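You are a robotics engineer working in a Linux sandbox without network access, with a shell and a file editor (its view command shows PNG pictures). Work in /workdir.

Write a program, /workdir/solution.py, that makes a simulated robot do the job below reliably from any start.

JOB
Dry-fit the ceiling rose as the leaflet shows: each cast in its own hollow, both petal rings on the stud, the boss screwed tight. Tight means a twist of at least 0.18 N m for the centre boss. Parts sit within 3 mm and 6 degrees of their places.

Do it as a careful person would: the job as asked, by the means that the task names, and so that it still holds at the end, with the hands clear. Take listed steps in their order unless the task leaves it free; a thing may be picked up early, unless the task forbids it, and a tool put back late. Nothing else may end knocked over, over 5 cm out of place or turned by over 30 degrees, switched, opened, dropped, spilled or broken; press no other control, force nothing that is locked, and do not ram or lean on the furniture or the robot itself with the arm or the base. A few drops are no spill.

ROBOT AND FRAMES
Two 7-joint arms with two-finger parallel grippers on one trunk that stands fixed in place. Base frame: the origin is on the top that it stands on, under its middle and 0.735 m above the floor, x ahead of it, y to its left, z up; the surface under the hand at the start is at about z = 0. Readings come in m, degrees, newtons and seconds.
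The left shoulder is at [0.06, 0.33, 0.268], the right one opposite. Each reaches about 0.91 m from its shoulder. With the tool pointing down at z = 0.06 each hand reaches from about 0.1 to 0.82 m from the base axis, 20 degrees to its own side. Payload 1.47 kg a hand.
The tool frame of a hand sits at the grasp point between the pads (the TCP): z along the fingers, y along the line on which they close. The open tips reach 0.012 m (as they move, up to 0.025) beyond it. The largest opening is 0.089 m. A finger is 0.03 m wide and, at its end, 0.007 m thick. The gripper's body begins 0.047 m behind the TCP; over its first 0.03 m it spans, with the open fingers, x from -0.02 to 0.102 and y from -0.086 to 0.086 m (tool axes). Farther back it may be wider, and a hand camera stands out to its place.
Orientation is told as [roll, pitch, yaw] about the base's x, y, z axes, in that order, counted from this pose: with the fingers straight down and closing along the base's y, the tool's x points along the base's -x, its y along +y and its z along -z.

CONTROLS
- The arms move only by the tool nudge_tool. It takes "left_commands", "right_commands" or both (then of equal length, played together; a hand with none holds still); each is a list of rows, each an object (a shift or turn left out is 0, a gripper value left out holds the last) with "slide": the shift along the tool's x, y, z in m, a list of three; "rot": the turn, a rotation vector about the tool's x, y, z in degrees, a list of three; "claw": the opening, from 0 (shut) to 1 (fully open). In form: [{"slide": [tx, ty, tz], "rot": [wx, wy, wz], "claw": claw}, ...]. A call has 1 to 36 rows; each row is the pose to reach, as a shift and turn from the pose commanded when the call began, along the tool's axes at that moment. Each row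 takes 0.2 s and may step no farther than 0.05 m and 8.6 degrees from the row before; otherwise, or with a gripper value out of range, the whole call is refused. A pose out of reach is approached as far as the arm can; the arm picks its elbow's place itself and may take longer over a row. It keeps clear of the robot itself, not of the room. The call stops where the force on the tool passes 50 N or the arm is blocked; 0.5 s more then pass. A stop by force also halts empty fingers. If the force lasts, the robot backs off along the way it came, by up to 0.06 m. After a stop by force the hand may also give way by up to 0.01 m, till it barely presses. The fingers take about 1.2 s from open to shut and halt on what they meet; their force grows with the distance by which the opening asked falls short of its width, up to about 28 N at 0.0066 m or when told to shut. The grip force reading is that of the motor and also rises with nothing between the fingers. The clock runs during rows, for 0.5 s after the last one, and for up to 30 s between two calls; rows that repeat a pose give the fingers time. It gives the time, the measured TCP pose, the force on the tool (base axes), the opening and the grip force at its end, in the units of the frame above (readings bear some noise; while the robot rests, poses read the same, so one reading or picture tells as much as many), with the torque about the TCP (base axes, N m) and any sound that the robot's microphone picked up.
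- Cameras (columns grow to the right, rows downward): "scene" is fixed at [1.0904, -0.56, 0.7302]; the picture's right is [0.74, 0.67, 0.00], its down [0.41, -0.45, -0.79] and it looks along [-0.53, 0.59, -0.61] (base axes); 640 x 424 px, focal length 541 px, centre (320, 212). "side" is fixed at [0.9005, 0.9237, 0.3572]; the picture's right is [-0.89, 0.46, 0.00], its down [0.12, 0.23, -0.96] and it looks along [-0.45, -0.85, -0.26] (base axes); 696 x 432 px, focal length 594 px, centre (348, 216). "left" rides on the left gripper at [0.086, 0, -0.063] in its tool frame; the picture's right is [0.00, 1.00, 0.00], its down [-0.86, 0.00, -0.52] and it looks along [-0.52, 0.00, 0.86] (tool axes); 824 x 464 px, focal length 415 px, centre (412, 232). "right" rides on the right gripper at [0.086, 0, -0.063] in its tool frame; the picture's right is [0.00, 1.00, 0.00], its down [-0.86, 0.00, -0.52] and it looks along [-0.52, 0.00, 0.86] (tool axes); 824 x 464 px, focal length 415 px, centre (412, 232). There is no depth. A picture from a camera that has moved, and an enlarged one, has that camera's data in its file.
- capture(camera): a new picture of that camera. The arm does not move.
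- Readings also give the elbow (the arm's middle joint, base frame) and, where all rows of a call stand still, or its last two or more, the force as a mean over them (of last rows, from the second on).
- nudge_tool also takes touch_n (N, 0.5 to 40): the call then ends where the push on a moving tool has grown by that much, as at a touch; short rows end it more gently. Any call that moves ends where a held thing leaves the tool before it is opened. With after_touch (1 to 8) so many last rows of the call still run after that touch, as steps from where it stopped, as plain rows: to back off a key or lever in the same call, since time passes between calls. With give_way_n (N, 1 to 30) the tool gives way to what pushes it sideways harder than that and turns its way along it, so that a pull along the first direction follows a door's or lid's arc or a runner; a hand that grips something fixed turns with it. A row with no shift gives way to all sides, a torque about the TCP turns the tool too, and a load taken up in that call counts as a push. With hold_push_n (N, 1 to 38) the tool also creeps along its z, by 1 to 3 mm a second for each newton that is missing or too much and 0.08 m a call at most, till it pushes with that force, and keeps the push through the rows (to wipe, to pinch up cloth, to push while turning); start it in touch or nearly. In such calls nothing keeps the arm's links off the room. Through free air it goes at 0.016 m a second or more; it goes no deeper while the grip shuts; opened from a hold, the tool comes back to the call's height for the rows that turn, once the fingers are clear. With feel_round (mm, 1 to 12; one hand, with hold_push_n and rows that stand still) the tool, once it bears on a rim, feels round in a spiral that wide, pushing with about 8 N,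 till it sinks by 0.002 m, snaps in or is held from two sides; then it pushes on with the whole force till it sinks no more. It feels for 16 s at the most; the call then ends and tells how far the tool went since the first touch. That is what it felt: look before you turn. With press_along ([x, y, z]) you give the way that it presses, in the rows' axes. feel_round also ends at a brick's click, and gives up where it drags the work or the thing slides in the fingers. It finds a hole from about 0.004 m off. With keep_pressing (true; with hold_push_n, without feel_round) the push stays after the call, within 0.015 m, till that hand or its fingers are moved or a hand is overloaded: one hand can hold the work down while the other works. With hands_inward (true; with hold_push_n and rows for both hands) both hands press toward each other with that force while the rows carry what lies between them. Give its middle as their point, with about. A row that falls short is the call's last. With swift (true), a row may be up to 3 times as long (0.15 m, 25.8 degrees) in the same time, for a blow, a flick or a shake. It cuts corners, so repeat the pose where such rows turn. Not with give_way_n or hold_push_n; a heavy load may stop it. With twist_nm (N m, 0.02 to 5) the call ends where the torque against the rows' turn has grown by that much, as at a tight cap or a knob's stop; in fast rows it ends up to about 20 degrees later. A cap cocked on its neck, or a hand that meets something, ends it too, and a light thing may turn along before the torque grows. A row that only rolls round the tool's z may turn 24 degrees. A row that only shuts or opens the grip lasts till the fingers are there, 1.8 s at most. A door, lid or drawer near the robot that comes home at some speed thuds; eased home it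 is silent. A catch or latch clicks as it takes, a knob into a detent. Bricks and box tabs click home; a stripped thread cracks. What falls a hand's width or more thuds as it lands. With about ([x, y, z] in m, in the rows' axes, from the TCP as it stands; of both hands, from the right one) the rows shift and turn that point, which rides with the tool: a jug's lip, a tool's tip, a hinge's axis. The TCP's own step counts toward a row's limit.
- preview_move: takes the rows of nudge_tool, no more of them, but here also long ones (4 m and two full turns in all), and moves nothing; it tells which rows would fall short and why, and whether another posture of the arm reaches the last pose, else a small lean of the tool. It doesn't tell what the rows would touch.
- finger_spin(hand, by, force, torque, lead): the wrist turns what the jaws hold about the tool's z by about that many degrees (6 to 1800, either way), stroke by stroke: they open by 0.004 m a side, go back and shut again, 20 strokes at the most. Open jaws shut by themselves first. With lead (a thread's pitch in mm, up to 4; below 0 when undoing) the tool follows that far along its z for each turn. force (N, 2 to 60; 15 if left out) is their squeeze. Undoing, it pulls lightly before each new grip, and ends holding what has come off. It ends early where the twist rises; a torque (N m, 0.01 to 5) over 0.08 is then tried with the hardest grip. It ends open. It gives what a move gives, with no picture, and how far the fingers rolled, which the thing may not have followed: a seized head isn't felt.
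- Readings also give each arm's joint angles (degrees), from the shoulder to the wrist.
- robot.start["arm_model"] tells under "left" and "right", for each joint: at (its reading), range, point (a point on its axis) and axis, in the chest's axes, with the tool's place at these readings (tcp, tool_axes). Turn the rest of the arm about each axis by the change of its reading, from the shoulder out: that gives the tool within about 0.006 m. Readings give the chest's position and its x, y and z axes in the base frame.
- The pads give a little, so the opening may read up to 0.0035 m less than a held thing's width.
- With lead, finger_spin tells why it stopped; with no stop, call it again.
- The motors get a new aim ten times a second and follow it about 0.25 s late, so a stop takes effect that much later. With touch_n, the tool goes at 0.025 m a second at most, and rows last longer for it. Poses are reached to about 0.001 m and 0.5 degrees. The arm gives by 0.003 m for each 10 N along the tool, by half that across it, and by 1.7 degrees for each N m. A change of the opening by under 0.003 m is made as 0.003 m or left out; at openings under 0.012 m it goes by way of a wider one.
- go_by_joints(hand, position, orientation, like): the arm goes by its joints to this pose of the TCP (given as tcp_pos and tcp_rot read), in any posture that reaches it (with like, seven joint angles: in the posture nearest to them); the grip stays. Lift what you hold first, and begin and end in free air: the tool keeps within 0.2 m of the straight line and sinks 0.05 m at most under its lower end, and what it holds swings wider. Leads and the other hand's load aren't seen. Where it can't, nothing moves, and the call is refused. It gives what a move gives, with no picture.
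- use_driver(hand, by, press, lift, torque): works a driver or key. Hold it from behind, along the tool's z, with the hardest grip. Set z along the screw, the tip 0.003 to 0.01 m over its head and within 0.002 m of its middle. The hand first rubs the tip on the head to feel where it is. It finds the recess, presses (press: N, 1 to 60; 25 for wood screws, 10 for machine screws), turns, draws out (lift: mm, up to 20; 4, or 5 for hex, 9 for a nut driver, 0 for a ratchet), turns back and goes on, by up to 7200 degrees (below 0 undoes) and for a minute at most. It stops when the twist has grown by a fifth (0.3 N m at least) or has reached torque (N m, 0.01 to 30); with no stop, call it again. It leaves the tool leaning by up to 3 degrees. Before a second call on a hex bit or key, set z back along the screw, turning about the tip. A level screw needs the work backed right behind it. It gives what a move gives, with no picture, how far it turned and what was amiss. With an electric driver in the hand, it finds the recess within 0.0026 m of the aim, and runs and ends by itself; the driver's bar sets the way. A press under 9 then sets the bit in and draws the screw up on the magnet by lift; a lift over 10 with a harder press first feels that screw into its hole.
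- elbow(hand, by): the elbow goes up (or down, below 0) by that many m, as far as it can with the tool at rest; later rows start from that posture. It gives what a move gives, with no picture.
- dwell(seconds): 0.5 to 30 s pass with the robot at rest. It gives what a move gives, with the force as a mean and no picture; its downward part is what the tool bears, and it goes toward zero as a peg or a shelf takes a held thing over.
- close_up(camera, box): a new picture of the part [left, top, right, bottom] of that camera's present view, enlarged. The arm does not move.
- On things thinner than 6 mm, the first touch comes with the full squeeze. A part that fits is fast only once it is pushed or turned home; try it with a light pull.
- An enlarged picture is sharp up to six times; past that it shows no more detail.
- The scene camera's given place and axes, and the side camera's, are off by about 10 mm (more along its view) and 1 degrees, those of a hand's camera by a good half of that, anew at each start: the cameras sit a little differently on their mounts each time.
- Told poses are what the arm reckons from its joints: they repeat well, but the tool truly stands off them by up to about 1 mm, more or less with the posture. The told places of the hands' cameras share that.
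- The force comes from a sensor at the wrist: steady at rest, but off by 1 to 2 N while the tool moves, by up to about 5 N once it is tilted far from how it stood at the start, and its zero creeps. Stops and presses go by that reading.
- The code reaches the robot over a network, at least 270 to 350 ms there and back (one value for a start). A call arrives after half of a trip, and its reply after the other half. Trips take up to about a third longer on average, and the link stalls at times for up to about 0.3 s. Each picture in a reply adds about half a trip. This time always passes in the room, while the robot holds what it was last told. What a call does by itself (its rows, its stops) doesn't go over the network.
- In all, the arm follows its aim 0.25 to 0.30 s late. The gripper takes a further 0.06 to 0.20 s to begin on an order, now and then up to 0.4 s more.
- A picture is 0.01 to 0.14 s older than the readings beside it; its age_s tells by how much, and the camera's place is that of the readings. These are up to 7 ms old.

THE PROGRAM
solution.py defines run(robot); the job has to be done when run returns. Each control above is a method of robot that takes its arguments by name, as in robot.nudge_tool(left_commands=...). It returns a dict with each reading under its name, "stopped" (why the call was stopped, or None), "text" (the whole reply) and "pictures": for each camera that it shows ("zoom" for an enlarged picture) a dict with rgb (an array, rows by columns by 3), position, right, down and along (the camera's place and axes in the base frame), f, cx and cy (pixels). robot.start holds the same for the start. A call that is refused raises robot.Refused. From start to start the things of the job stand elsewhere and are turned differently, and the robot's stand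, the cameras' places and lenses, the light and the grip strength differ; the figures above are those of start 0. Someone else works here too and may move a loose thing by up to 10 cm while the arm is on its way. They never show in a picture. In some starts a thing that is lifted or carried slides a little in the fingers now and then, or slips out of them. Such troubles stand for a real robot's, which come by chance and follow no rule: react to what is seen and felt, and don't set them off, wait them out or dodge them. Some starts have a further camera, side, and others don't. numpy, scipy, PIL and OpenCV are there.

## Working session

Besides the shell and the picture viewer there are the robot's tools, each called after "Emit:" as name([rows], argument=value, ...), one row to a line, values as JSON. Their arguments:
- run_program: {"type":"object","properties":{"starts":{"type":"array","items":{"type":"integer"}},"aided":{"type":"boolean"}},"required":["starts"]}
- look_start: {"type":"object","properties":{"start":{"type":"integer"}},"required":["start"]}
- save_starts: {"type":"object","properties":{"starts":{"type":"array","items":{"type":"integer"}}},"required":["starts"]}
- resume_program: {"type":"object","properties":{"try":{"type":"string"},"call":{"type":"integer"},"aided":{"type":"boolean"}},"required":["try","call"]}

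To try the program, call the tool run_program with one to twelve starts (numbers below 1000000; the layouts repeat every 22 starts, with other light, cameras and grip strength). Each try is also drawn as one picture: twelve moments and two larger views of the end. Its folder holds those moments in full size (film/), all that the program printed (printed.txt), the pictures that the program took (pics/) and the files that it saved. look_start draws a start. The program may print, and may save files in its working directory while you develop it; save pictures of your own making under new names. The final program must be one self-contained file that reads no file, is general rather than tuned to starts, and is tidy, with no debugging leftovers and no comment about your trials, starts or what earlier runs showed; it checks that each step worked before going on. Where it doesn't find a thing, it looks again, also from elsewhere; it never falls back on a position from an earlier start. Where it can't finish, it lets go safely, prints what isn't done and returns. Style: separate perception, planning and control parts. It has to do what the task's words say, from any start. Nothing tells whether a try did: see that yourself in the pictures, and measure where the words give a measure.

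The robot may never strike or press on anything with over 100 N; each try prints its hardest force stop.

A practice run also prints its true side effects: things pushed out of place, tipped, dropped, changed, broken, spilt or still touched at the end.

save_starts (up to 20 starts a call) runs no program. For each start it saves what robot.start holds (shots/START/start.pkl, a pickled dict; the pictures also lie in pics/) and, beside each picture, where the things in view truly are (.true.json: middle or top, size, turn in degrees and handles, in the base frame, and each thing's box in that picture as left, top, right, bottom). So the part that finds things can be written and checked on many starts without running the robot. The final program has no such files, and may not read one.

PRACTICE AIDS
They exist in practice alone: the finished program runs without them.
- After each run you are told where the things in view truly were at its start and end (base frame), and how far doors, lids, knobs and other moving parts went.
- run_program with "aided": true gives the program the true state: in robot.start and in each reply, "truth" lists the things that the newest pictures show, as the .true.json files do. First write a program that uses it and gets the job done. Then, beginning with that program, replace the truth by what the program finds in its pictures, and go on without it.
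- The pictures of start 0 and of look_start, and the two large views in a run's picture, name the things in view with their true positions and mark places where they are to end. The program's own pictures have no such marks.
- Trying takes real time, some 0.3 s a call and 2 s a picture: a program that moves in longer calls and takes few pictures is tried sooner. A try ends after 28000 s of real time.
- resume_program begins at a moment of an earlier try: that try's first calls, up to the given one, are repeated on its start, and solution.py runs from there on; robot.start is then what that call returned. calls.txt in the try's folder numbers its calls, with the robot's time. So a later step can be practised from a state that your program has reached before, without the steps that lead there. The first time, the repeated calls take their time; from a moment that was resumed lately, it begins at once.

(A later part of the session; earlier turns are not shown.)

```bash
cd /workdir; cat src/a_geometry.py src/b_shapes.py
```

```text
"""Dry-fit a ceiling rose in the leaflet's order: broad leaves, slim leaves, flowers and beaded
borders into their hollows, the large and the small petal ring onto the stud, and the boss tight.

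The file has five parts: geometry and the things' shapes, perception, planning, control, the job.
Lengths are in metres and angles in degrees; a pose is a 4 x 4 matrix in the base frame.
"""
import itertools
from dataclasses import dataclass, field

import cv2
import numpy as np
from scipy.optimize import least_squares
from scipy.sparse.csgraph import dijkstra
from scipy.spatial.transform import Rotation

# ======================================================================================
# Geometry
# ======================================================================================

MM = 0.001
EX, EY, EZ = np.eye(3)
HANDS = ("left", "right")


def unit(v):
    return v / np.maximum(np.linalg.norm(v, axis=-1, keepdims=True), 1e-12)


def turn(axis, degrees):
    """Rotation matrices about one axis, for one angle or an array of them."""
    x, y, z = axis
    cross = np.array([[0, -z, y], [z, 0, -x], [-y, x, 0]])
    angle = np.radians(np.asarray(degrees, float))[..., None, None]
    return np.eye(3) + np.sin(angle) * cross + (1 - np.cos(angle)) * (cross @ cross)


def make_pose(position=(0, 0, 0), rotation=np.eye(3)):
    position, rotation = np.asarray(position, float), np.asarray(rotation, float)
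    pose = np.zeros(np.broadcast_shapes(position.shape[:-1], rotation.shape[:-2]) + (4, 4))
    pose[..., :3, :3], pose[..., :3, 3], pose[..., 3, 3] = rotation, position, 1
    return pose


def flat_pose(x, y, z, yaw):
    return make_pose(np.stack(np.broadcast_arrays(x, y, z), -1), turn(EZ, yaw))


def inverse(pose):
    back = np.swapaxes(pose[..., :3, :3], -1, -2)
    return make_pose(-(back @ pose[..., :3, 3:])[..., 0], back)


def apply(pose, points):
    """Points (n x 3) carried by a pose, or by each of a stack of poses."""
    return points @ np.swapaxes(pose[..., :3, :3], -1, -2) + pose[..., None, :3, 3]


def shifted(pose, shift):
    moved = np.array(pose)
    moved[..., :3, 3] += shift
    return moved


def twisted(pose, twist, pivot):
    """The pose after a small motion: a shift, and a turn (radians) about the pivot."""
    rotation = Rotation.from_rotvec(twist[3:]).as_matrix()
    return make_pose(pivot + twist[:3] - rotation @ pivot, rotation) @ pose


def rotation_vector(rotation):
    return Rotation.from_matrix(rotation).as_rotvec()


def angle_between(a, b):
    return np.degrees(np.arccos(np.clip(np.sum(unit(a) * unit(b), -1), -1, 1)))


def tilt_of(pose):
    return angle_between(pose[..., :3, 2], EZ)


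def yaw_of(pose):
    return np.degrees(np.arctan2(pose[..., 1, 0], pose[..., 0, 0]))


def swing(start, end):
    """The shortest rotation that takes one direction to another."""
    return turn(unit(np.cross(start, end) + 1e-12 * EX), angle_between(start, end))


def arc(radius, degrees):
    angle = np.radians(degrees)
    return radius * np.stack([np.cos(angle), np.sin(angle)], -1)


def circle(radius, count=36):
    return arc(radius, np.arange(count) * 360 / count)


def at_height(outline, z):
    return np.c_[outline, np.broadcast_to(z, len(outline))]


def box_corners(low, high):
    return np.array(list(itertools.product(*zip(low, high))), float)


def box_distance(points, low, high):
    """Signed distance of points from a box along the axes."""
    outside = np.maximum(np.asarray(low) - points, points - np.asarray(high))
    return np.linalg.norm(np.maximum(outside, 0), axis=-1) + np.minimum(outside.max(-1), 0)



# ======================================================================================
# The things' shapes (drawn in millimetres)
# ======================================================================================

MAT_TOP = 9.5 * MM
PLATE_TOP = 26.5 * MM
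PLATE_RADIUS = 155 * MM
HOLLOW_DEPTH = 5.5 * MM
STUD_HEIGHT = 39 * MM
MAT_SIZE = np.array([0.36, 0.90])
LEAFLET_SIZE = np.array([0.30, 0.41])
LEAFLET_LEAN = 30


def along_segments(starts, ends, spacing):
    """Points spread over segments, the segments' directions there, and their numbers."""
    counts = np.maximum(1, np.round(np.linalg.norm(ends - starts, axis=1) / spacing)).astype(int)
    which = np.repeat(np.arange(len(starts)), counts)
    share = np.concatenate([(np.arange(count) + 0.5) / count for count in counts])
    steps = (ends - starts)[which]
    return starts[which] + share[:, None] * steps, unit(steps), which


@dataclass
class Edges:
    """Edge points of a thing in its own frame. Contrast is positive where the side to the
    left of the tangent is the brighter one, and near 0 where that can't be foretold."""
    points: np.ndarray
    tangents: np.ndarray
    contrast: np.ndarray
    trust: np.ndarray


class Sheet:
    """A flat thing, told from what is round it by a tint (weights of red, green and blue)."""

    def __init__(self, outlines, tint, spacing):
        corners = [at_height(outline, 0) for outline in outlines]
        ahead = [np.roll(outline, -1, 0) for outline in corners]
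        self.points, self.tangents, _ = along_segments(np.vstack(corners), np.vstack(ahead), spacing)
        self.inward = np.cross(EZ, self.tangents)
        self.tint = np.array(tint, np.float32)
        self.middle = np.zeros(3)

    def edges(self, pose, eye):
        ones = np.ones(len(self.points))
        return Edges(self.points, self.tangents, ones, ones)


class Solid:
    """A white part, made of lofts: stacks of (outline, height). Its body is known exactly,
    its relief roughly. It stands on z = 0 and points along x."""

    CELL = 0.4 * MM
    STEPS = np.array([1, 1.8, 2.8, 4, 5.5, 7, 9, 12, 15, 19, 24, 30, 38]) * MM
    tint = None

    def __init__(self, name, body, relief=(), hole=0, grip_lines=(), wall=14, petals=0):
        self.name, self.wall, self.petals = name, wall * MM, petals
        self.grip_lines = [(np.array([x, y, 0]) * MM, way, width * MM) for x, y, way, width in grip_lines]
        self.is_round = not grip_lines
        lofts = [np.array([at_height(*level) for level in loft]) * MM for loft in (body, *relief)]
        self.corners = np.vstack([loft.reshape(-1, 3) for loft in lofts])
        self.low, self.high = self.corners.min(0), self.corners.max(0)
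        self.middle = (self.low + self.high) / 2
        self.radius = np.linalg.norm(self.corners - self.middle, axis=1).max()
        self._draw_heights(lofts, hole)
        table = [self._loft_edges(loft, 0.3 if k else 1.0) for k, loft in enumerate(lofts)]
        table[1:] = [rows[rows[:, 2] > rows[0, 2] + 0.5 * MM] for rows in table[1:]]
        if hole:
            bore = np.array([at_height(circle(hole * MM, 16)[::-1], z) for z in (0, self.high[2])])
            table.append(self._loft_edges(bore, 1.0))
        table = np.vstack(table)
        self.points, self.tangents, self.left, self.right = np.split(table[:, :12], 4, axis=1)
        self.trust = table[:, 12]
        self.crease = (angle_between(self.left, self.right) > 60) & (self.trust == 1)
        self.skin, self.skin_normals = self._spread_over_skin()
        outside = np.vstack([self.points, self.corners])
        self.shell = outside[np.unique(np.round(outside / (7 * MM)), axis=0, return_index=True)[1]]

    @staticmethod
    def _loft_edges(rings, trust):
        """Rows of point, tangent, the normals of the faces left and right of it, and trust."""
        ahead = np.roll(rings, -1, 1)
        walls = unit(np.cross(ahead[1:] - rings[:-1], rings[1:] - ahead[:-1]))
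        cap = np.broadcast_to(EZ, walls[:1].shape)
        starts, ends, left, right = (np.concatenate(pieces).reshape(-1, 3) for pieces in (
            (rings, rings[:-1]), (ahead, rings[1:]),
            (walls, cap, np.roll(walls, 1, 1)), (-cap, walls, walls)))
        points, tangents, which = along_segments(starts, ends, 2 * MM)
        return np.c_[points, tangents, left[which], right[which], np.full(len(points), trust)]

    def _cells(self, xy):
        return (xy - self.low[:2]) / self.CELL + 3

    def _draw_heights(self, lofts, hole):
        self.heights = np.zeros((self._cells(self.high[:2])[::-1] + 4).astype(int), np.float32)
        slices = [a + (b - a) * share for loft in lofts for a, b in zip(loft, loft[1:])
                  for share in np.linspace(0, 1, 7)]
        slices.sort(key=lambda ring: ring[0, 2])
        for ring in slices + [at_height(circle(hole * MM), 0)] * bool(hole):
            outline = np.round(self._cells(ring[:, :2]) * 16).astype(np.int32)
            cv2.fillPoly(self.heights, [outline], float(ring[0, 2]), shift=4)
        self.core = cv2.erode(self.heights, np.ones((5, 5))) - 0.4 * MM

    def _spread_over_skin(self):
        """Points all over the surface, with normals as long as the areas that they stand for."""
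        stride = int(np.sqrt(np.count_nonzero(self.heights) / 70))
        inside = (self.heights > 0).astype(np.float32)
        smooth = cv2.blur(self.heights, (stride, stride)) / (cv2.blur(inside, (stride, stride)) + 1e-6)
        slope_y, slope_x = np.gradient(smooth, self.CELL)
        rows, columns = (stride * k + stride // 2 for k in np.nonzero(inside[stride // 2::stride, stride // 2::stride]))
        xy = (np.c_[columns, rows] - 3) * self.CELL + self.low[:2]
        area = (stride * self.CELL) ** 2
        tops = np.c_[-slope_x[rows, columns], -slope_y[rows, columns], np.ones(len(xy))] * area
        foot = np.flatnonzero((self.points[:, 2] == 0) & (self.trust == 1))
        length = np.linalg.norm(np.diff(self.points[foot], axis=0), axis=1).clip(0, 4 * MM).mean()
        foot = foot[::2]
        sides = self.left[foot] * length * self.wall
        points = [at_height(xy, self.heights[rows, columns]), at_height(xy, 0),
                  self.points[foot] + 0.25 * self.wall * EZ, self.points[foot] + 0.75 * self.wall * EZ]
        return np.vstack(points), np.vstack([tops, np.tile(-EZ * area, (len(xy), 1)), sides, sides])

    def _meets_itself(self, points, directions):
        probes = points[:, None] + directions[:, None] * self.STEPS[:, None]
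        cells = np.round(self._cells(probes[..., :2])).astype(int)
        rows, columns = self.core.shape
        roof = self.core[cells[..., 1].clip(0, rows - 1), cells[..., 0].clip(0, columns - 1)]
        return ((probes[..., 2] > 0.4 * MM) & (probes[..., 2] < roof)).any(1)

    def edges(self, pose, eye):
        """The outline and the creases that show from the eye, lit from above."""
        to_eye = unit(pose[:3, :3].T @ (eye - pose[:3, 3]) - self.points)
        left, right = (np.sum(face * to_eye, 1) > 0 for face in (self.left, self.right))
        k = np.flatnonzero((left != right) | (left & right & self.crease))
        hidden = self._meets_itself(self.points[k], to_eye[k])
        hidden |= (left != right)[k] & self._meets_itself(self.points[k], -to_eye[k])
        k = k[~hidden]
        light = [faces[k] * np.clip(1.4 * normals[k] @ pose[2, :3], 0, 1)
                 for faces, normals in ((left, self.left), (right, self.right))]
        return Edges(self.points[k], self.tangents[k], light[0] - light[1], self.trust[k])

    def lowest(self, rotation):
        """How far the part reaches below its origin in these attitudes."""
        return (rotation[..., 2, :] @ self.corners.T).min(-1)


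def leaf_outline(xs, half_widths):
    side = np.c_[xs, half_widths]
    return np.vstack([side * [1, -1], side[::-1]])


def band_outline(inner, outer, half_angle):
    angles = np.linspace(-half_angle, half_angle, 17)
    return np.vstack([arc(outer, angles), arc(inner, angles[::-1])])


def turned_shape(profile, count=36, centre=(0, 0)):
    return [(circle(radius, count) + centre, z) for radius, z in profile]


def leaf(name, outline, pillow, grip_x):
    length, width = np.ptp(outline, axis=0)
    relief = [(outline * scale, z) for *scale, z in pillow]
    return Solid(name, [(outline, 0), (outline, 14)], [relief],
                 grip_lines=[(grip_x, 0, 90, width), (0, 0, 0, length)])


def petal_ring(name, radius, hub, petals):
    relief = turned_shape([(radius - 1.5, 8), (radius - 4, 10.5), (0.68 * radius, 12), (hub, 12)])
    return Solid(name, turned_shape([(radius, 0), (radius, 8)], 48),
                 [relief, turned_shape([(hub, 11), (hub, 13)], 24)], hole=3.6, wall=8, petals=petals)


def beaded_border():
    outline = band_outline(126, 144, 32) - (135, 0)
    bead = [(5.8, 14), (5.1, 17), (3.3, 19), (1, 20)]
    beads = [turned_shape(bead, 10, centre - (135, 0)) for centre in arc(135, (np.arange(12) - 5.5) * 64 / 12)]
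    lines = [(*(arc(134.55, angle) - (135, 0)), angle, 18.9) for angle in (0, -8, 8, -16, 16, -25, 25)]
    return Solid("beaded border", [(outline, 0), (outline, 14)], beads, grip_lines=lines)


BROAD_LEAF = leaf("broad leaf", leaf_outline([-37, -29.8, -10.4, 5.8, 22.4, 37], [7.5, 11.4, 19.3, 21, 15.1, 2.2]),
                  [(1, 1, 14), (0.92, 0.78, 17), (0.55, 0.4, 20)], 2)
SLIM_LEAF = leaf("slim leaf", leaf_outline([-26, -20.5, -7.4, 4.2, 16, 26], [3.8, 5.9, 9.66, 10.5, 7.5, 1.1]),
                 [(1, 1, 14), (0.86, 0.8, 17.5), (0.45, 0.5, 20.3)], 1)
FLOWER = Solid("flower", turned_shape([(15, 0), (15, 14)]),
               [turned_shape([(14, 14), (12.5, 16.3), (9, 18), (2, 19)], 24)], petals=6)
BORDER = beaded_border()
LARGE_RING = petal_ring("large petal ring", 29, 12.2, 12)
SMALL_RING = petal_ring("small petal ring", 20, 8.4, 8)
BOSS = Solid("boss", turned_shape([(12.8, 0), (13.7, 6), (13.7, 15), (12.3, 20), (10.3, 24), (7, 28.5),
                                   (3.5, 31), (0.5, 32)], 24), wall=17)

QUARTERS = np.arange(4) * 90
SEATS = {  # in the plate's frame, in the order of the leaflet's steps
    BROAD_LEAF: flat_pose(*arc(76 * MM, QUARTERS).T, -HOLLOW_DEPTH, QUARTERS),
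    SLIM_LEAF: flat_pose(*arc(73 * MM, QUARTERS + 45).T, -HOLLOW_DEPTH, QUARTERS + 45),
    FLOWER: flat_pose(*arc(131 * MM, QUARTERS + 45).T, -HOLLOW_DEPTH, QUARTERS + 45),
    BORDER: flat_pose(*arc(135 * MM, QUARTERS).T, -HOLLOW_DEPTH, QUARTERS),
    LARGE_RING: flat_pose(0, 0, 0, 0)[None],
    SMALL_RING: flat_pose(0, 0, 13 * MM, 0)[None],
    BOSS: flat_pose(0, 0, 26 * MM, 0)[None],
}


def plate_sheet():
    hollows = [
        (leaf_outline([38.2, 48.8, 65, 82, 99, 113.6], [7.9, 13.5, 20, 21.8, 15.7, 2.6]), 0),
        (leaf_outline([46.2, 56.8, 65.7, 77.2, 89.3, 99.5], [4.5, 8, 10.5, 11.3, 8.2, 1.5]), 45),
        (circle(15.8, 24) + (131, 0), 45),
        (band_outline(125.2, 144.8, 32.32), 0)]
    outlines = [outline[::-1] @ turn(EZ, angle + quarter)[:2, :2].T * MM
                for outline, angle in hollows for quarter in QUARTERS]
    return Sheet([circle(PLATE_RADIUS, 120), *outlines], (-0.3, 0, 1), 6 * MM)


def rectangle(size):
    return np.array([[-1, -1], [1, -1], [1, 1], [-1, 1]]) * size / 2


PLATE = plate_sheet()
MAT = Sheet([rectangle(MAT_SIZE)[::-1]], (1, 0, -0.7), 12 * MM)
LEAFLET = Sheet([rectangle(LEAFLET_SIZE)], (-0.3, 0, 1), 8 * MM)
```

```bash
cd /workdir; cat src/c_vision.py src/d_bench.py
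```

```text
# ======================================================================================
# Perception: pictures, and fitting a shape to them
# ======================================================================================

FULL_OPENING = 0.0887
CAMERA_IN_TOOL = make_pose((0.086, 0, -0.063), turn(EY, -31.17) @ turn(EZ, 90))


def fingertip(opening):
    """How far the fingertips reach beyond the TCP; they swing on links as they close."""
    open_angle = np.radians(40.15)
    angle = np.arcsin(np.sin(open_angle) - (FULL_OPENING - opening) / 0.11)
    return 0.0124 + 0.055 * (np.cos(angle) - np.cos(open_angle))


def finger_boxes(opening):
    """The fingers and their links as boxes (low and high corner) in the tool frame."""
    tip, half = fingertip(opening), opening / 2
    one = np.array([[(-0.015, half, tip - 0.010), (0.015, half + 0.007, tip)],
                    [(-0.015, half, tip - 0.042), (0.015, half + 0.013, tip - 0.010)],
                    [(-0.020, half, -0.070), (0.020, half + 0.034, tip - 0.040)]])
    other = one * (1, -1, 1)
    other[:, :, 1] = other[:, ::-1, 1]
    return np.vstack([one, other])


class View:
    """One picture, with the camera's pose and, for a hand's camera, the fingers in the way."""

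    def __init__(self, picture, mount_error=np.eye(4), tool=None, opening=FULL_OPENING):
        axes = Rotation.from_matrix(np.c_[picture["right"], picture["down"], picture["along"]])
        self.told = make_pose(picture["position"], axes.as_matrix())
        self.pose = self.told @ mount_error
        self.f, self.centre = picture["f"], np.array([picture["cx"], picture["cy"]]) - 0.5
        self.levels = [cv2.GaussianBlur(np.asarray(picture["rgb"], np.float32), (0, 0), 0.7)]
        self.size = np.array(self.levels[0].shape[1::-1])
        self.tool, self.opening = tool, opening

    @property
    def eye(self):
        return self.pose[:3, 3]

    def project(self, points):
        """Pixels and depths of points."""
        local = (points - self.eye) @ self.pose[:3, :3]
        depth = np.maximum(local[..., 2], 1e-3)
        return local[..., :2] / depth[..., None] * self.f + self.centre, depth

    def rays(self, pixels):
        flat = (np.asarray(pixels, float) - self.centre) / self.f
        return flat @ self.pose[:3, :2].T + self.pose[:3, 2]

    def on_level(self, pixels, z):
        rays = self.rays(pixels)
        return self.eye + rays * ((z - self.eye[2]) / np.minimum(rays[..., 2], -1e-3))[..., None]

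    def colours(self, pixels, level=0):
        """Colours at an (n x m x 2) array of pixels, from a picture halved so many times."""
        while len(self.levels) <= level:
            self.levels.append(cv2.pyrDown(self.levels[-1]))
        where = (pixels / 2 ** level).clip(-9, 9999).astype(np.float32)
        return cv2.remap(self.levels[level], where, None, cv2.INTER_LINEAR, borderMode=cv2.BORDER_REPLICATE)

    def frames(self, pixels, margin=2):
        return np.all((pixels > margin) & (pixels < self.size - 1 - margin), -1)

    def shows(self, points):
        """Which points lie in the picture and not behind the hand's own fingers."""
        seen = self.frames(self.project(points)[0])
        if self.tool is not None:
            seen &= ~behind_fingers(apply(inverse(self.tool), self.eye[None])[0],
                                    apply(inverse(self.tool), points), self.opening)
        return seen

    def cover(self, parts):
        """A mask of the pixels that these parts take up, with a rim to spare."""
        mask = np.zeros(self.size[::-1], np.uint8)
        for part in parts:
            pixels, depth = self.project(apply(part.pose, part.shape.skin))
            for pixel, radius in zip(pixels[depth > 0.03], 4.5 * MM * self.f / depth[depth > 0.03]):
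                cv2.circle(mask, np.round(pixel).astype(int), int(radius), 1, -1)
        return mask


def behind_fingers(eye, points, opening):
    """Whether the sight lines from an eye to points (tool frame) pass through a finger."""
    boxes = finger_boxes(opening + 2 * MM) + np.array([[-1, 0, -1], [1, 0, 1]]) * 2 * MM
    crossing = (boxes - eye) / (points - eye + 1e-9)[..., None, None, :]
    enters, leaves = crossing.min(-2).max(-1), crossing.max(-2).min(-1)
    return np.any((enters < leaves) & (enters < 1), -1)


def tinted(colours, tint):
    """One channel: by the tint's weights, or without one the whiteness."""
    return colours.min(-1) if tint is None else colours @ tint


@dataclass
class Sightings:
    """Where a picture shows a shape's edges, across their expected places."""
    points: np.ndarray
    across: np.ndarray
    offset: np.ndarray
    pixel: np.ndarray
    strength: np.ndarray
    weight: np.ndarray
    sure: np.ndarray


def sight_edges(view, shape, pose, reach, mask=None):
    """Look for each edge point of the shape within a reach of where the pose puts it."""
    edges = shape.edges(pose, view.eye)
    points = apply(pose, edges.points)
    pixels, depth = view.project(points)
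    k = np.flatnonzero(view.shows(points))
    if mask is not None:
        k = k[mask[tuple(np.round(pixels[k]).astype(int).T[::-1])] == 0]
    if len(k) < 5:
        return None
    points, pixels, depth, contrast = points[k], pixels[k], depth[k], edges.contrast[k]
    run = view.project(points + 1e-4 * edges.tangents[k] @ pose[:3, :3].T)[0] - pixels
    length = np.linalg.norm(run, axis=1) * depth / view.f / 1e-4
    left = unit(run[:, ::-1] * (1, -1))

    span = np.maximum(reach * view.f / depth, 1.5)
    level = int(np.clip(np.ceil(np.log2(np.median(span) / 6)), 0, 4))
    stride = 2 ** level / 2
    count = int(np.ceil(np.median(span) / stride)) + 3
    steps = np.arange(-count, count + 1) * stride
    colours = view.colours(pixels[:, None] + steps[:, None] * left[:, None], level)
    values = tinted(colours, shape.tint)
    sure = np.abs(contrast) > 0.3
    rise = np.where(sure[:, None], (values[:, 4:] - values[:, :-4]) * np.sign(contrast)[:, None],
                    np.linalg.norm(colours[:, 4:] - colours[:, :-4], axis=-1))
    rise /= np.maximum(values[:, 4:], values[:, :-4]).clip(0) + 15
    steps = steps[2:-2]
    peaks = (rise[:, 1:-1] >= rise[:, :-2]) & (rise[:, 1:-1] > rise[:, 2:])
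    merit = peaks * rise[:, 1:-1].clip(0) * np.exp(-0.5 * (steps[1:-1] / span[:, None]) ** 2)
    best, rows = merit.argmax(1) + 1, np.arange(len(k))
    before, peak, after = (rise[rows, best + shift] for shift in (-1, 0, 1))
    offset = steps[best] + stride * (0.5 * (before - after) / np.minimum(before - 2 * peak + after, -1e-6)).clip(-1, 1)
    strength = np.where(merit.max(1) > 0, (peak / 0.22).clip(0, 1), 0)

    flat = (pixels - view.centre) / view.f
    across = np.c_[left, -np.sum(left * flat, 1)] @ view.pose[:3, :3].T
    weight = edges.trust[k] * length * np.where(sure, 1, 0.3)
    return Sightings(points, across, offset * depth / view.f, depth / view.f, strength, weight, sure)


@dataclass
class Fit:
    pose: np.ndarray
    score: float = 0.0
    count: float = 0.0
    information: np.ndarray = None


def twist_between(start, end, pivot):
    """The shift of the pivot and the turn (radians) that lead from one pose to the other."""
    motion = end @ inverse(start)
    return np.r_[apply(motion, pivot[None])[0] - pivot, rotation_vector(motion[:3, :3])]


def fit_shape(shape, pose, views, reach, slack, axes=np.eye(3), in_front=()):
    """Move a shape till its edges lie on the pictures' edges. They are sought within the reach
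    at first, then ever closer. Slack tells by how many millimetres and degrees the given pose
    may be off along and about the axes. The score is the share of the edges that were found."""
    start = pose
    sigma = np.r_[np.array(slack[:3]) * MM, np.radians(slack[3:])]
    stiffness = np.kron(np.eye(2), axes.T) / sigma[:, None]
    prior = stiffness.T @ stiffness
    masks = [view.cover(in_front) if in_front else None for view in views]
    finest = (0.7 if len(views) == 1 else 1.2) * MM
    reaches = [*np.geomspace(reach, finest, 2 + int(2 * np.log2(reach / finest))), finest]
    for reach in reaches:
        found = [sight_edges(view, shape, pose, reach, mask) for view, mask in zip(views, masks)]
        found = [vars(sightings).values() for sightings in found if sightings is not None]
        if not found:
            return Fit(pose)
        seen = Sightings(*map(np.concatenate, zip(*found)))
        pivot = apply(pose, shape.middle[None])[0]
        slope = np.c_[seen.across, np.cross(seen.points - pivot, seen.across)]
        noise = np.hypot(0.5 * seen.pixel, 0.35 * reach)
        drift = twist_between(start, pose, pivot)
        miss = seen.offset
        for width in (3, 1.5, 1, 1):
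            weight = seen.weight * seen.strength ** 2 / (noise ** 2 + (miss / width) ** 2) / 2
            weight /= 1 + (miss / noise / width / 2) ** 2
            information = slope.T @ (slope * weight[:, None])
            twist = np.linalg.solve(information + prior, slope.T @ (weight * seen.offset) - prior @ drift)
            miss = seen.offset - slope @ twist
        pose = twisted(pose, twist, pivot)
    met = seen.strength * np.exp(-0.5 * (miss / np.hypot(0.7 * seen.pixel, 0.5 * finest)) ** 2)
    share = seen.weight * np.where(seen.sure, 1, 0.3)
    return Fit(pose, share @ met / (share.sum() + 1), seen.weight @ met, information)


# ======================================================================================
# Perception: the plate, the mat and the leaflet
# ======================================================================================

LEAFLET_ON_FOOT = make_pose(3 * MM * EZ, turn(EY, 90 - LEAFLET_LEAN)) @ make_pose((-LEAFLET_SIZE[0] / 2, 0, 0))
PLATE_RIM = Sheet([circle(PLATE_RADIUS, 60)], PLATE.tint, 1)


@dataclass(eq=False)
class Part:
    shape: Solid
    pose: np.ndarray
    score: float = 1.0
    seat: int = None

    @property
    def middle(self):
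        return apply(self.pose, self.shape.middle[None])[0]


@dataclass
class Bench:
    """What is known of the table: where the fixtures are, to within a doubt, and the parts."""
    plate: np.ndarray
    mat: np.ndarray
    leaflet: np.ndarray
    doubt: float
    parts: list = field(default_factory=list)

    def ground(self, points, spread=0.0):
        """The height of the table, mat or plate under points, the last two grown by a spread."""
        on_mat = np.all(np.abs((points - self.mat[:3, 3]) @ self.mat[:3, :2]) < MAT_SIZE / 2 + spread, -1)
        return np.where(self.over_plate(points, spread), PLATE_TOP, np.where(on_mat, MAT_TOP, 0))

    def over_plate(self, points, spread=0.0):
        return np.linalg.norm(points[..., :2] - self.plate[:2, 3], axis=-1) < PLATE_RADIUS + spread

    def seat_pose(self, shape, seat):
        return self.plate @ SEATS[shape][seat]

    def free_seats(self, shape):
        taken = [part.seat for part in self.parts if part.shape is shape]
        return [seat for seat in range(len(SEATS[shape])) if seat not in taken]

    def loose(self, shape):
        return [part for part in self.parts if part.shape is shape and part.seat is None]

    def others(self, part):
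        return [other for other in self.parts if other is not part]


def levelled(pose, z):
    return flat_pose(pose[0, 3], pose[1, 3], z, yaw_of(pose))


def pose_grid(centre, shifts, yaws):
    """Poses shifted level from a centre pose and turned about the vertical through it."""
    x, y, yaw = (values.ravel() for values in np.meshgrid(shifts, shifts, yaws))
    return make_pose(centre[:3, 3] + np.c_[x, y, 0 * x], turn(EZ, yaw) @ centre[:3, :3])


def best_sheet_pose(sheet, views, poses, gap):
    """Of many poses, the one that puts the sheet's tint inside its outline and none outside."""
    some = slice(None, None, max(1, len(sheet.points) // 150))
    merit = np.zeros(len(poses))
    for view, batch in itertools.product(views, np.array_split(np.arange(len(poses)), 1 + len(poses) // 4000)):
        level = int(np.clip(np.log2(gap * view.f / np.linalg.norm(poses[0, :3, 3] - view.eye)) - 1, 0, 3))
        sides = [view.project(apply(poses[batch], sheet.points[some] + side * sheet.inward[some]))[0]
                 for side in (gap, -gap)]
        inner, outer = (tinted(view.colours(pixels, level), sheet.tint).clip(0) for pixels in sides)
        step = ((inner - outer) / (np.maximum(inner, outer) + 30)).clip(-0.3, 0.5)
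        merit[batch] += np.mean(step * view.frames(sides[0]) * view.frames(sides[1]), 1)
    return poses[merit.argmax()]


def search_sheet(sheet, views, poses, gap):
    pose = best_sheet_pose(sheet, views, poses, gap)
    for size in (gap, gap / 2):
        near = pose_grid(pose, np.linspace(-1.5, 1.5, 7) * size, np.linspace(-1, 1, 9) * size / (2 * MM))
        pose = best_sheet_pose(sheet, views, near, size / 2)
    return pose


def find_plate(view, guess, span, in_front=()):
    """Search the plate within a span of a guess. Of its four like turns, take the guess's."""
    pose = best_sheet_pose(PLATE_RIM, [view], pose_grid(guess, np.arange(-span, span, 0.012), [0]), 12 * MM)
    pose = search_sheet(PLATE, [view], pose_grid(pose, np.linspace(-18, 18, 10) * MM, np.arange(-44, 45, 4)), 5 * MM)
    fit = fit_shape(PLATE, pose, [view], 4 * MM, (20, 20, 20, 2, 2, 5), in_front=in_front)
    return fit if fit.score > 0.45 and fit.count > 100 else None


def find_mat(views, plate):
    poses = pose_grid(levelled(plate, MAT_TOP), np.linspace(-0.048, 0.048, 9), np.arange(0, 180, 3))
    mat = fit_shape(MAT, search_sheet(MAT, views, poses, 10 * MM), views, 6 * MM, (20, 20, 0.3, 0.05, 0.05, 3)).pose
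    return flat_pose(*mat[:2, 3], MAT_TOP, yaw_of(mat) + 180 * (mat[:3, 0] @ mat[:3, 3] < 0))


def find_leaflet(views, mat):
    """The leaflet stands behind the mat. Its pose is that of the middle of its lower edge."""
    behind = mat @ make_pose((-MAT_SIZE[0] / 2 - 0.06, 0, -MAT_TOP)) @ LEAFLET_ON_FOOT
    poses = pose_grid(behind, np.linspace(-0.16, 0.16, 29), np.arange(-15, 16, 3))
    fit = fit_shape(LEAFLET, search_sheet(LEAFLET, views, poses, 10 * MM), views, 8 * MM, (20, 20, 1, 0.5, 0.5, 3))
    return levelled(fit.pose @ inverse(LEAFLET_ON_FOOT), 0)


def first_impression(view):
    """The bench roughly, from a camera whose own place is only roughly known."""
    fit = find_plate(view, flat_pose(0.5, 0, PLATE_TOP, 0), 0.45)
    if fit is None:
        return None
    plate = levelled(fit.pose, PLATE_TOP)
    view.pose = plate @ inverse(fit.pose) @ view.pose
    mat = find_mat([view], plate)
    return Bench(plate, mat, find_leaflet([view], mat), doubt=0.035)


def calibrate_camera(sights):
    """How a hand's camera truly sits on its mount, and where the plate is, from pairs of
    a view with its told pose and the plate as fitted in it."""
    first = levelled(sights[0][1].pose, PLATE_TOP)
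    arm_error = np.diag(np.r_[[0.4 * MM] * 3, np.radians([0.06] * 3)] ** 2)
    scales = [np.linalg.cholesky(np.linalg.inv(np.linalg.inv(fit.information) + arm_error)).T for _, fit in sights]
    sigma = np.r_[4 * MM, 4 * MM, 7 * MM, np.radians([0.6] * 3), 0.1, 0.1, 0.5 * MM, np.radians([0.1, 0.1, 10])]

    def unpack(x):
        return twisted(np.eye(4), x[:6], np.zeros(3)), twisted(first, x[6:], first[:3, 3])

    def misses(scaled):
        mount_error, plate = unpack(scaled * sigma)
        rows = [scale @ twist_between(fit.pose, view.told @ inverse(view.told @ mount_error) @ plate, fit.pose[:3, 3])
                for (view, fit), scale in zip(sights, scales)]
        return np.concatenate([*rows, scaled])

    mount_error, plate = unpack(least_squares(misses, np.zeros(12), loss="soft_l1", f_scale=3).x * sigma)
    return mount_error, levelled(plate, PLATE_TOP)
```

```bash
cd /workdir; cat src/f_kinematics.py src/g_paths.py
```

```text
# ======================================================================================
# Planning: the arms' geometry
# ======================================================================================

SIDE = {"left": -1, "right": 1}
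LINK_OFFSETS = np.array([[0, 0, 0], [0, 0, 0], [0, 0, 0.293], [0.0525, 0, 0], [-0.0775, 0, 0.3426],
                         [0, 0, 0], [-0.076, 0, 0.0969], [0, 0, 0.1498]])
JOINT_LOW = np.array([-170, -112, -170, 31, -170, -90, -168])
JOINT_HIGH = np.array([170, 112, 170, 176, 170, 172, 168])
TOOL_DOWN = np.diag([-1.0, 1, -1])

# Rods (link, one end, the other end, radius) that cover the right arm; the left mirrors it.
ARM_RODS = [
    (0, (0, -0.004, 0), (0, 0.03, 0), 0.058),
    (1, (0.018, 0.08, -0.015), (0.012, 0.08, 0.118), 0.045),
    (1, (-0.018, 0.08, -0.015), (-0.012, 0.08, 0.118), 0.045),
    (1, (0, 0.035, 0.11), (0, 0, 0.11), 0.052),
    (1, (0, 0, 0.15), (0, 0, 0.19), 0.050),
    (2, (0, 0.01, -0.07), (0.015, 0.025, -0.02), 0.048),
    (2, (0.0525, 0.022, 0), (0.0525, -0.02, 0), 0.050),
    (3, (0, -0.066, 0), (-0.0775, -0.066, 0.09), 0.048),
    (3, (-0.0775, 0, 0.09), (-0.0775, 0, 0.20), 0.048),
    (4, (0, -0.03, -0.11), (0, -0.06, -0.07), 0.042),
    (4, (0, -0.06, -0.04), (0, -0.06, 0), 0.046),
    (5, (0, 0, 0), (-0.076, 0, 0), 0.050),
    (5, (-0.076, 0, 0.04), (-0.076, 0, 0.10), 0.048),
]


def rod_points(start, end, spacing=0.04):
    return np.linspace(start, end, 2 + int(np.linalg.norm(np.subtract(end, start)) / spacing))


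ARM_BALLS = np.array([(*centre, radius, link) for link, start, end, radius in ARM_RODS
                      for centre in rod_points(start, end)])


def shoulder(hand):
    return np.array([0.06, -0.33 * SIDE[hand], 0.268])


def arm_frames(hand, joints):
    """The tool's pose, and the origin, axes and joint axis of each link, for stacks of joints."""
    origin = np.broadcast_to(shoulder(hand), joints.shape[:-1] + (3,))
    rotation = np.broadcast_to(np.eye(3), joints.shape[:-1] + (3, 3))
    origins, rotations, axes = [], [], []
    for k in range(7):
        axis = EY if k % 2 else EZ * SIDE[hand]
        origin = origin + rotation @ LINK_OFFSETS[k]
        rotation = rotation @ turn(axis, joints[..., k])
        origins.append(origin)
        rotations.append(rotation)
        axes.append(rotation @ axis)
    tool = make_pose(origin + rotation @ LINK_OFFSETS[7], rotation @ np.diag([-1.0, -1, 1]))
    return tool, np.stack(origins, -2), np.stack(rotations, -3), np.stack(axes, -2)


def tool_pose(hand, joints):
    return arm_frames(hand, joints)[0]


def arm_balls(hand, joints):
    """Centres of the balls that cover the arm."""
    _, origins, rotations, _ = arm_frames(hand, joints)
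    link, centres = ARM_BALLS[:, 4].astype(int), ARM_BALLS[:, :3] * (1, SIDE[hand], 1)
    return origins[..., link, :] + (rotations[..., link, :, :] @ centres[..., None])[..., 0]


def solve_joints(hand, poses, swivel=0, near=None):
    """Joints for a stack of tool poses, elbow up, and which of them are within the limits.
    The third joint is held at the swivel, or where the joints to start from have it."""
    side = SIDE[hand]
    to_wrist = poses[:, :3, 3] - 0.2467 * poses[:, :3, 2] - shoulder(hand)
    if near is None:
        heading = np.degrees(np.arctan2(to_wrist[:, 1], to_wrist[:, 0]))
        facing = np.degrees(np.arctan2(poses[:, 1, 0] + poses[:, 0, 1], poses[:, 0, 0] - poses[:, 1, 1]))
        joints = np.tile([0.0, 20, swivel, 90, 0, 70, 0], (len(poses), 1))
        joints[:, 0], joints[:, 6] = side * heading - swivel, side * (heading - facing)
    else:
        joints = np.array(np.broadcast_to(near, (len(poses), 7)))
    busy = np.flatnonzero(np.linalg.norm(to_wrist, axis=1) < 0.73)
    solved = np.zeros(len(poses), bool)
    for _ in range(40):
        if not len(busy):
            break
        tool, origins, _, axes = arm_frames(hand, joints[busy])
        error = np.c_[poses[busy, :3, 3] - tool[:, :3, 3],
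                      0.3 * rotation_vector(poses[busy, :3, :3] @ np.swapaxes(tool[:, :3, :3], 1, 2))]
        slope = np.concatenate([np.cross(axes, tool[:, None, :3, 3] - origins), 0.3 * axes], -1)
        slope[:, 2] = 0
        step = (slope @ np.linalg.solve(np.swapaxes(slope, 1, 2) @ slope + 1e-4 * np.eye(6), error[..., None]))[..., 0]
        joints[busy] += np.degrees(step) * np.minimum(1, 0.5 / (np.abs(step).max(1, keepdims=True) + 1e-9))
        joints[busy, 3] = joints[busy, 3].clip(27, 180)
        solved[busy] = np.abs(error).max(1) < 1e-4
        busy = busy[~solved[busy]]
    if near is None:
        joints[:, ::2] = (joints[:, ::2] + 180) % 360 - 180
    return joints, solved & np.all((joints > JOINT_LOW) & (joints < JOINT_HIGH), 1)


# ======================================================================================
# Planning: clearance, paths and places to look from
# ======================================================================================

HAND_BOXES = np.array([[(-0.030, -0.052, -0.150), (0.030, 0.052, -0.045)],    # body
                       [(0.072, -0.018, -0.092), (0.109, 0.018, -0.051)],     # camera
                       [(0.030, -0.010, -0.150), (0.090, 0.010, -0.090)],     # its stick
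                       [(-0.057, -0.020, -0.117), (-0.030, 0.020, -0.073)]])  # plug
HAND_BALLS = np.array([(0, 0.025, -0.12, 0.045), (0, -0.025, -0.12, 0.045), (0, 0.05, -0.06, 0.04),
                       (0, -0.05, -0.06, 0.04), (0, 0.035, 0, 0.03), (0, -0.035, 0, 0.03),
                       (0.092, 0, -0.072, 0.025), (0.06, 0, -0.12, 0.025), (-0.03, 0, -0.095, 0.03)])
TRUNK_BALLS = np.array([(*centre, radius) for start, end, radius in (
    ((0, 0, 0.02), (0, 0, 0.08), 0.05), ((0.03, 0, 0.09), (-0.06, 0, 0.09), 0.035),
    ((-0.04, 0, 0.1), (-0.14, 0, 0.7), 0.025),
    ((0.06, 0.33, 0.02), (0.06, 0.33, 0.2), 0.065), ((0.06, -0.33, 0.02), (0.06, -0.33, 0.2), 0.065),
) for centre in rod_points(start, end, 0.05)])
STUD_POINTS = np.vstack([at_height(circle(3 * MM, 4), z) for z in np.linspace(0, STUD_HEIGHT, 7)])


def other_hand(hand):
    return HANDS[1 - HANDS.index(hand)]


def hand_boxes(opening):
    return np.vstack([finger_boxes(opening), HAND_BOXES])


def leaflet_distance(bench, points):
    """From the board, and from the stand behind it."""
    local = apply(inverse(bench.leaflet), points)
    length, half = LEAFLET_SIZE[0] / 2, LEAFLET_SIZE[1] / 2
    board = box_distance(apply(inverse(LEAFLET_ON_FOOT), local), (-length, -half, -0.006), (length, half, 0))
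    return np.minimum(board, box_distance(local, (-0.17, -half, 0), (-0.06, half, 0.1)))


def ball_gap(centres, radii, others):
    """The least gap between each of a stack of ball sets and a set of other balls."""
    squared = np.sum(centres ** 2, -1)[..., None] + np.sum(others[:, :3] ** 2, 1) - 2 * centres @ others[:, :3].T
    return (np.sqrt(squared.clip(0)) - others[:, 3] - radii[:, None]).min((-1, -2))


def body_balls(hand, joints):
    """Centres and radii of the balls that cover an arm and its hand."""
    centres = np.concatenate([arm_balls(hand, joints), apply(tool_pose(hand, joints), HAND_BALLS[:, :3])], -2)
    return centres, np.r_[ARM_BALLS[:, 3], HAND_BALLS[:, 3]]


def clutter(bench, parts):
    """Points on the stud and on these parts."""
    return np.vstack([apply(bench.plate, STUD_POINTS)] + [apply(part.pose, part.shape.shell) for part in parts])


def box_gap(tools, boxes, points, limit):
    """For each tool pose, the least distance of points from its boxes, up to a limit."""
    gaps = np.full(len(tools), limit)
    if len(points):
        low, high = boxes[:, 0].min(0) - limit, boxes[:, 1].max(0) + limit
        for batch in np.array_split(np.arange(len(tools)), 1 + len(tools) * len(points) // 400000):
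            local = apply(inverse(tools[batch]), points)
            rows, columns = np.nonzero(np.all((local > low) & (local < high), -1))
            near = box_distance(local[rows, columns][:, None], boxes[:, 0], boxes[:, 1]).min(1, initial=limit)
            np.minimum.at(gaps, batch[rows], near)
    return gaps


def ground_gap(bench, tools, points):
    """For each tool pose, the least height over the ground of points that ride with the tool."""
    places = apply(tools, points)
    return (places[..., 2] - bench.ground(places, 3 * MM)).min(-1)


def hand_gaps(bench, tools, opening, parts, limit=0.02):
    """For each tool pose, the hand's gaps to the ground, and to the parts and the leaflet."""
    boxes = hand_boxes(opening)
    corners = np.vstack([box_corners(*box) for box in boxes])
    rim = apply(bench.leaflet @ LEAFLET_ON_FOOT, LEAFLET.points)
    from_leaflet = np.minimum(leaflet_distance(bench, apply(tools, corners)).min(1),
                              box_gap(tools, boxes, rim, limit + bench.doubt)) - bench.doubt
    from_parts = box_gap(tools, boxes, clutter(bench, parts), limit)
    return ground_gap(bench, tools, corners), np.minimum(from_parts, from_leaflet)


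def travel(start, end):
    """About how long a move between postures takes, in degrees of the slowest joint."""
    return (np.abs(end - start) * [1, 1, 1, 1, 0.6, 0.6, 0.4]).max(-1)


class Reach:
    """Where one arm can go from its present joints while the other one stands still."""

    def __init__(self, bench, hand, joints, other_joints):
        self.bench, self.hand, self.joints = bench, hand, joints
        self.other = np.c_[body_balls(other_hand(hand), other_joints)]
        self.margin = 4 * MM + bench.doubt
        self.turning_range = self._turning_range()

    def _turning_range(self):
        """How far the first joint turns either way before the shoulder's hub meets the leaflet."""
        angles = np.arange(-168.0, 169, 2)
        hub = (ARM_BALLS[:, 4] == 1) & (ARM_BALLS[:, 2] < 0)
        centres = arm_balls(self.hand, np.outer(angles, np.eye(7)[0]))[:, hub]
        gaps = (leaflet_distance(self.bench, centres) - ARM_BALLS[hub, 3]).min(1)
        stretch = np.cumsum(gaps < 2 * MM)
        clear = np.flatnonzero(gaps >= 2 * MM)
        own = angles[stretch == stretch[clear[np.abs(angles[clear] - self.joints[0]).argmin()]]]
        return own[0], own[-1]

    def arm_room(self, joints):
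        """For a stack of postures, the room left over from the margins that the arm keeps."""
        centres, radii = body_balls(self.hand, joints)
        link = np.r_[ARM_BALLS[:, 4], [6] * len(HAND_BALLS)]
        arm, upper, outer, wrist = (link > 0) & (link < 6), link == 1, link >= 3, link >= 5
        # With the upper arm upright the robot holds its first joint only loosely.
        sway = 2 + 14 * np.exp(-np.abs(joints[:, 1]) / 7)
        swayed = [(centres[:, upper] - shoulder(self.hand)) @ turn(EZ, way * sway) + shoulder(self.hand) for way in (-1, 1)]
        leaflet = leaflet_distance(self.bench, np.hstack([centres[:, arm], *swayed]))
        itself = np.linalg.norm(centres[:, wrist, None] - centres[:, None, link <= 1], axis=-1)
        return np.min([
            (leaflet - np.r_[radii[arm], radii[upper], radii[upper]]).min(1) - self.margin,
            (centres[:, arm, 2] - radii[arm]).min(1) - 0.06,
            ball_gap(centres[:, outer], radii[outer], TRUNK_BALLS) - 0.01,
            ball_gap(centres, radii, self.other) - 0.04,
            (itself - radii[wrist, None] - radii[link <= 1]).min((1, 2)) - 0.02], 0)

    def postures(self, tools, swivels=(0, -15, -30, -50, 20, -75, 45, 75)):
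        """For a stack of tool poses, the joints with the least swivel that leave room,
        and for which of the poses there are any."""
        joints, found = np.zeros((len(tools), 7)), np.zeros(len(tools), bool)
        todo = np.arange(len(tools))
        for swivel in swivels:
            if not len(todo):
                break
            solution, solved = solve_joints(self.hand, tools[todo], swivel)
            clear = solved & (solution[:, 0] > self.turning_range[0]) & (solution[:, 0] < self.turning_range[1])
            if clear.any():
                clear[clear] = self.arm_room(solution[clear]) >= 0
            joints[todo[clear]], found[todo[clear]] = solution[clear], True
            todo = todo[~clear & (solved | (swivel != 0))]
        return joints, found

    def parked(self):
        """A posture high up at the arm's own side."""
        headings = SIDE[self.hand] * np.array([-25, -15, -40, -5, 10])
        places = shoulder(self.hand) + at_height(arc(0.33, headings), 0.17)
        joints, found = self.postures(make_pose(places, turn(EZ, headings + 180) @ TOOL_DOWN))
        return joints[found][0] if found.any() else self.joints

    def viewpoints(self, targets, distances, leans):
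        """Postures, and camera poses, from which the hand's camera looks at one of the targets.
        A lean is the camera's from the vertical; at 31 degrees the fingers point straight down."""
        choices = itertools.product(targets, distances, leans, range(0, 360, 20))
        target, distance, lean, yaw = map(np.array, zip(*choices))
        axes = turn(EZ, yaw) @ turn(EY, 31.17 - lean) @ TOOL_DOWN @ CAMERA_IN_TOOL[:3, :3]
        cameras = make_pose(target - distance[:, None] * axes[:, :, 2], axes)
        tools = cameras @ inverse(CAMERA_IN_TOOL)
        joints, found = self.postures(tools, (0, -30, -60, 30))
        if found.any():
            found[found] = np.min(hand_gaps(self.bench, tools[found], FULL_OPENING, self.bench.parts, 0.04), 0) > 0.03
        return joints[found], cameras[found]


class Router:
    """Finds an arm's way through free air, as postures to pass straight between."""

    def __init__(self, reach, opening, load=None):
        """A load is a part whose pose is given in the tool's frame."""
        self.reach, self.hand, self.opening, self.load = reach, reach.hand, opening, load

    def room(self, joints):
        """Room to spare for the arm, for the hand and for its load, in each posture."""
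        bench, tools = self.reach.bench, tool_pose(self.hand, joints)
        margin = 0.012 if self.load else 0.025
        rooms = [self.reach.arm_room(joints),
                 np.min(hand_gaps(bench, tools, self.opening, bench.parts, 0.03), 0) - margin]
        if self.load:
            shell = apply(self.load.pose, self.load.shape.shell)
            box = np.array([[self.load.shape.low, self.load.shape.high]])
            rooms.append(np.min([ground_gap(bench, tools, shell),
                                 box_gap(tools @ self.load.pose, box, clutter(bench, bench.parts), 0.03),
                                 leaflet_distance(bench, apply(tools, shell)).min(1) - bench.doubt], 0) - margin)
        return np.stack(rooms, 1)

    def passable(self, start, end):
        """Whether a straight move in the joints is clear, and of a kind that the robot accepts."""
        joints = np.linspace(start, end, 4 + int(np.abs(end - start) @ [0.6, 0.6, 0.3, 0.4, 0.2, 0.3, 0.15]))
        places = tool_pose(self.hand, joints)[:, :3, 3]
        if places[:, 2].min() < places[[0, -1], 2].min() - 0.04:
            return False
        if np.linalg.norm(places - np.linspace(places[0], places[-1], len(places)), axis=1).max() > 0.17:
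            return False
        room = self.room(joints)
        return np.all(room >= np.minimum(room[[0, -1]].min(0), 0) - 1.5 * MM)

    def waypoints(self, start, goal, wide):
        """Postures between and above the two ends; for a wide search also scattered ones."""
        shares = np.linspace(0, 1, 5)
        between = start + (goal - start) * shares[:, None]
        tools = tool_pose(self.hand, between)
        tools[:, 2, 3] = np.interp(shares, [0, 1], tools[[0, -1], 2, 3])
        points = []
        for rise in (0, 0.015, 0.035, 0.07, 0.14, 0.24, 0.34):
            joints, solved = solve_joints(self.hand, shifted(tools, rise * EZ), near=between)
            points += [joints[solved], between[~solved] + np.array([0, -1, 0, 0.3, 0, 0.5, 0]) * 130 * rise]
        points = np.vstack(points)
        if wide:
            scatter = np.random.default_rng(0).normal(size=(8, *points.shape)) * [15, 10, 15, 15, 15, 15, 50]
            points = np.vstack([points, *(points + scatter)])
        points = points[np.all((points > JOINT_LOW) & (points < JOINT_HIGH), 1)]
        return points[self.room(points).min(1) >= 0] if len(points) else points

    def route(self, goal, barred=()):
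        """The postures on the way to the goal, or None. A load is kept low, so that it can't
        fall far. Barred are pairs of postures between which the robot would not go."""
        start = self.reach.joints
        for wide in (False, True):
            nodes = np.vstack([start, goal, self.waypoints(start, goal, wide)])
            heights = tool_pose(self.hand, nodes)[:, 2, 3]
            costs = (20 + travel(nodes[:, None], nodes)) * (1 + (8 if self.load else 0.3) * np.add.outer(heights, heights))
            for ends in barred:
                costs[np.ix_(*(np.abs(nodes - end).max(1) < 8 for end in ends))] = 0
            cleared = set()
            for _ in range(400):
                before = dijkstra(costs, indices=0, return_predecessors=True)[1]
                if before[1] < 0:
                    break
                path = [1]
                while path[0]:
                    path.insert(0, before[path[0]])
                for leg in zip(path, path[1:]):
                    if leg not in cleared and not self.passable(*nodes[list(leg)]):
                        costs[leg] = 0
                        break
                    cleared.add(leg)
                else:
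                    return nodes[path[1:]]
        return None


def in_sight(bench, cameras, points):
    """For each pose of a hand's camera, which points it shows well with the fingers open."""
    local = apply(inverse(cameras), points)
    across, down = np.abs(local[..., 0]) / local[..., 2], local[..., 1] / local[..., 2]
    seen = (local[..., 2] > 0) & (across < 0.88) & (np.abs(down) < 0.48) & ((down < 0.12) | (across < 0.33))
    to_eye = cameras[:, None, :3, 3] - points
    seen &= (angle_between(to_eye, EZ) < 48) & (np.linalg.norm(to_eye, axis=-1) < 0.52)
    for share in np.linspace(0.1, 0.9, 9):
        seen &= leaflet_distance(bench, points + share * to_eye) > 0.02
    return seen


def plate_views(reach, earlier):
    """Postures that show the whole plate; first those turned farthest from the earlier views."""
    joints, cameras = reach.viewpoints([reach.bench.plate[:3, 3]], [0.34], [-10, 10, 31])
    merit = -0.1 * travel(reach.joints, joints) - 0.2 * np.abs(joints[:, 2])
    if earlier and len(joints):
        turns = [np.linalg.norm(rotation_vector(cameras[:, :3, :3] @ view.told[:3, :3].T), axis=1) for view in earlier]
        merit += np.degrees(np.min(turns, 0)).clip(0, 95)
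    return joints[np.argsort(-merit)]


def leaflet_views(reach):
    """Postures from which the camera faces the leaflet, the squarest first."""
    board = reach.bench.leaflet @ LEAFLET_ON_FOOT
    joints, cameras = reach.viewpoints([board[:3, 3] + 0.03 * EZ], [0.40, 0.46], [31, 45])
    return joints[np.argsort(angle_between(-cameras[:, :3, 2], board[:3, 2]) + 0.1 * travel(reach.joints, joints))]


def survey_points(bench, border):
    """Where loose parts may lie: on the mat and within a border round it."""
    x, y = (np.linspace(-half, half, int(half / 0.02)) for half in MAT_SIZE / 2 + border)
    points = apply(bench.mat, np.array(list(itertools.product(x, y, [0.01]))))
    return points[leaflet_distance(bench, points) > 0.03]


def plan_survey(reaches, points, cameras_so_far=()):
    """Hands and postures that show each point from two places, besides the cameras so far."""
    targets = points[::max(1, len(points) // 30)]
    options = [reach.viewpoints(targets, [0.33], [-20, 0, 20]) for reach in reaches]
    hands = [reach.hand for reach, (joints, _) in zip(reaches, options) for _ in joints]
    joints, cameras = (np.vstack(column) for column in zip(*options))
    cameras = np.vstack([cameras, np.reshape(cameras_so_far, (-1, 4, 4))])
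    seen, to_eye = in_sight(reaches[0].bench, cameras, points), unit(cameras[:, None, :3, 3] - points)
    worth = seen * to_eye[..., 2] ** 2
    wanted, chosen = np.full(len(points), 2.0), []

    def take(k):
        wanted[seen[k]] -= 1
        worth[:, seen[k]] *= angle_between(to_eye[:, seen[k]], to_eye[k, seen[k]]) > 18

    for k in range(len(joints), len(cameras)):
        take(k)
    while len(joints) and len(chosen) < 12:
        gains = (worth[:len(joints)] @ wanted.clip(0)) * (1 - np.abs(joints) @ [0, 0, 0.002, 0, 0, 0, 0.0007])
        if gains.max() < 0.4 + 0.006 * len(points):
            break
        chosen.append(gains.argmax())
        take(chosen[-1])
    order = [reach.hand for reach in reaches]
    return sorted(((hands[k], joints[k]) for k in chosen), key=lambda look: (order.index(look[0]), look[1][6]))
```

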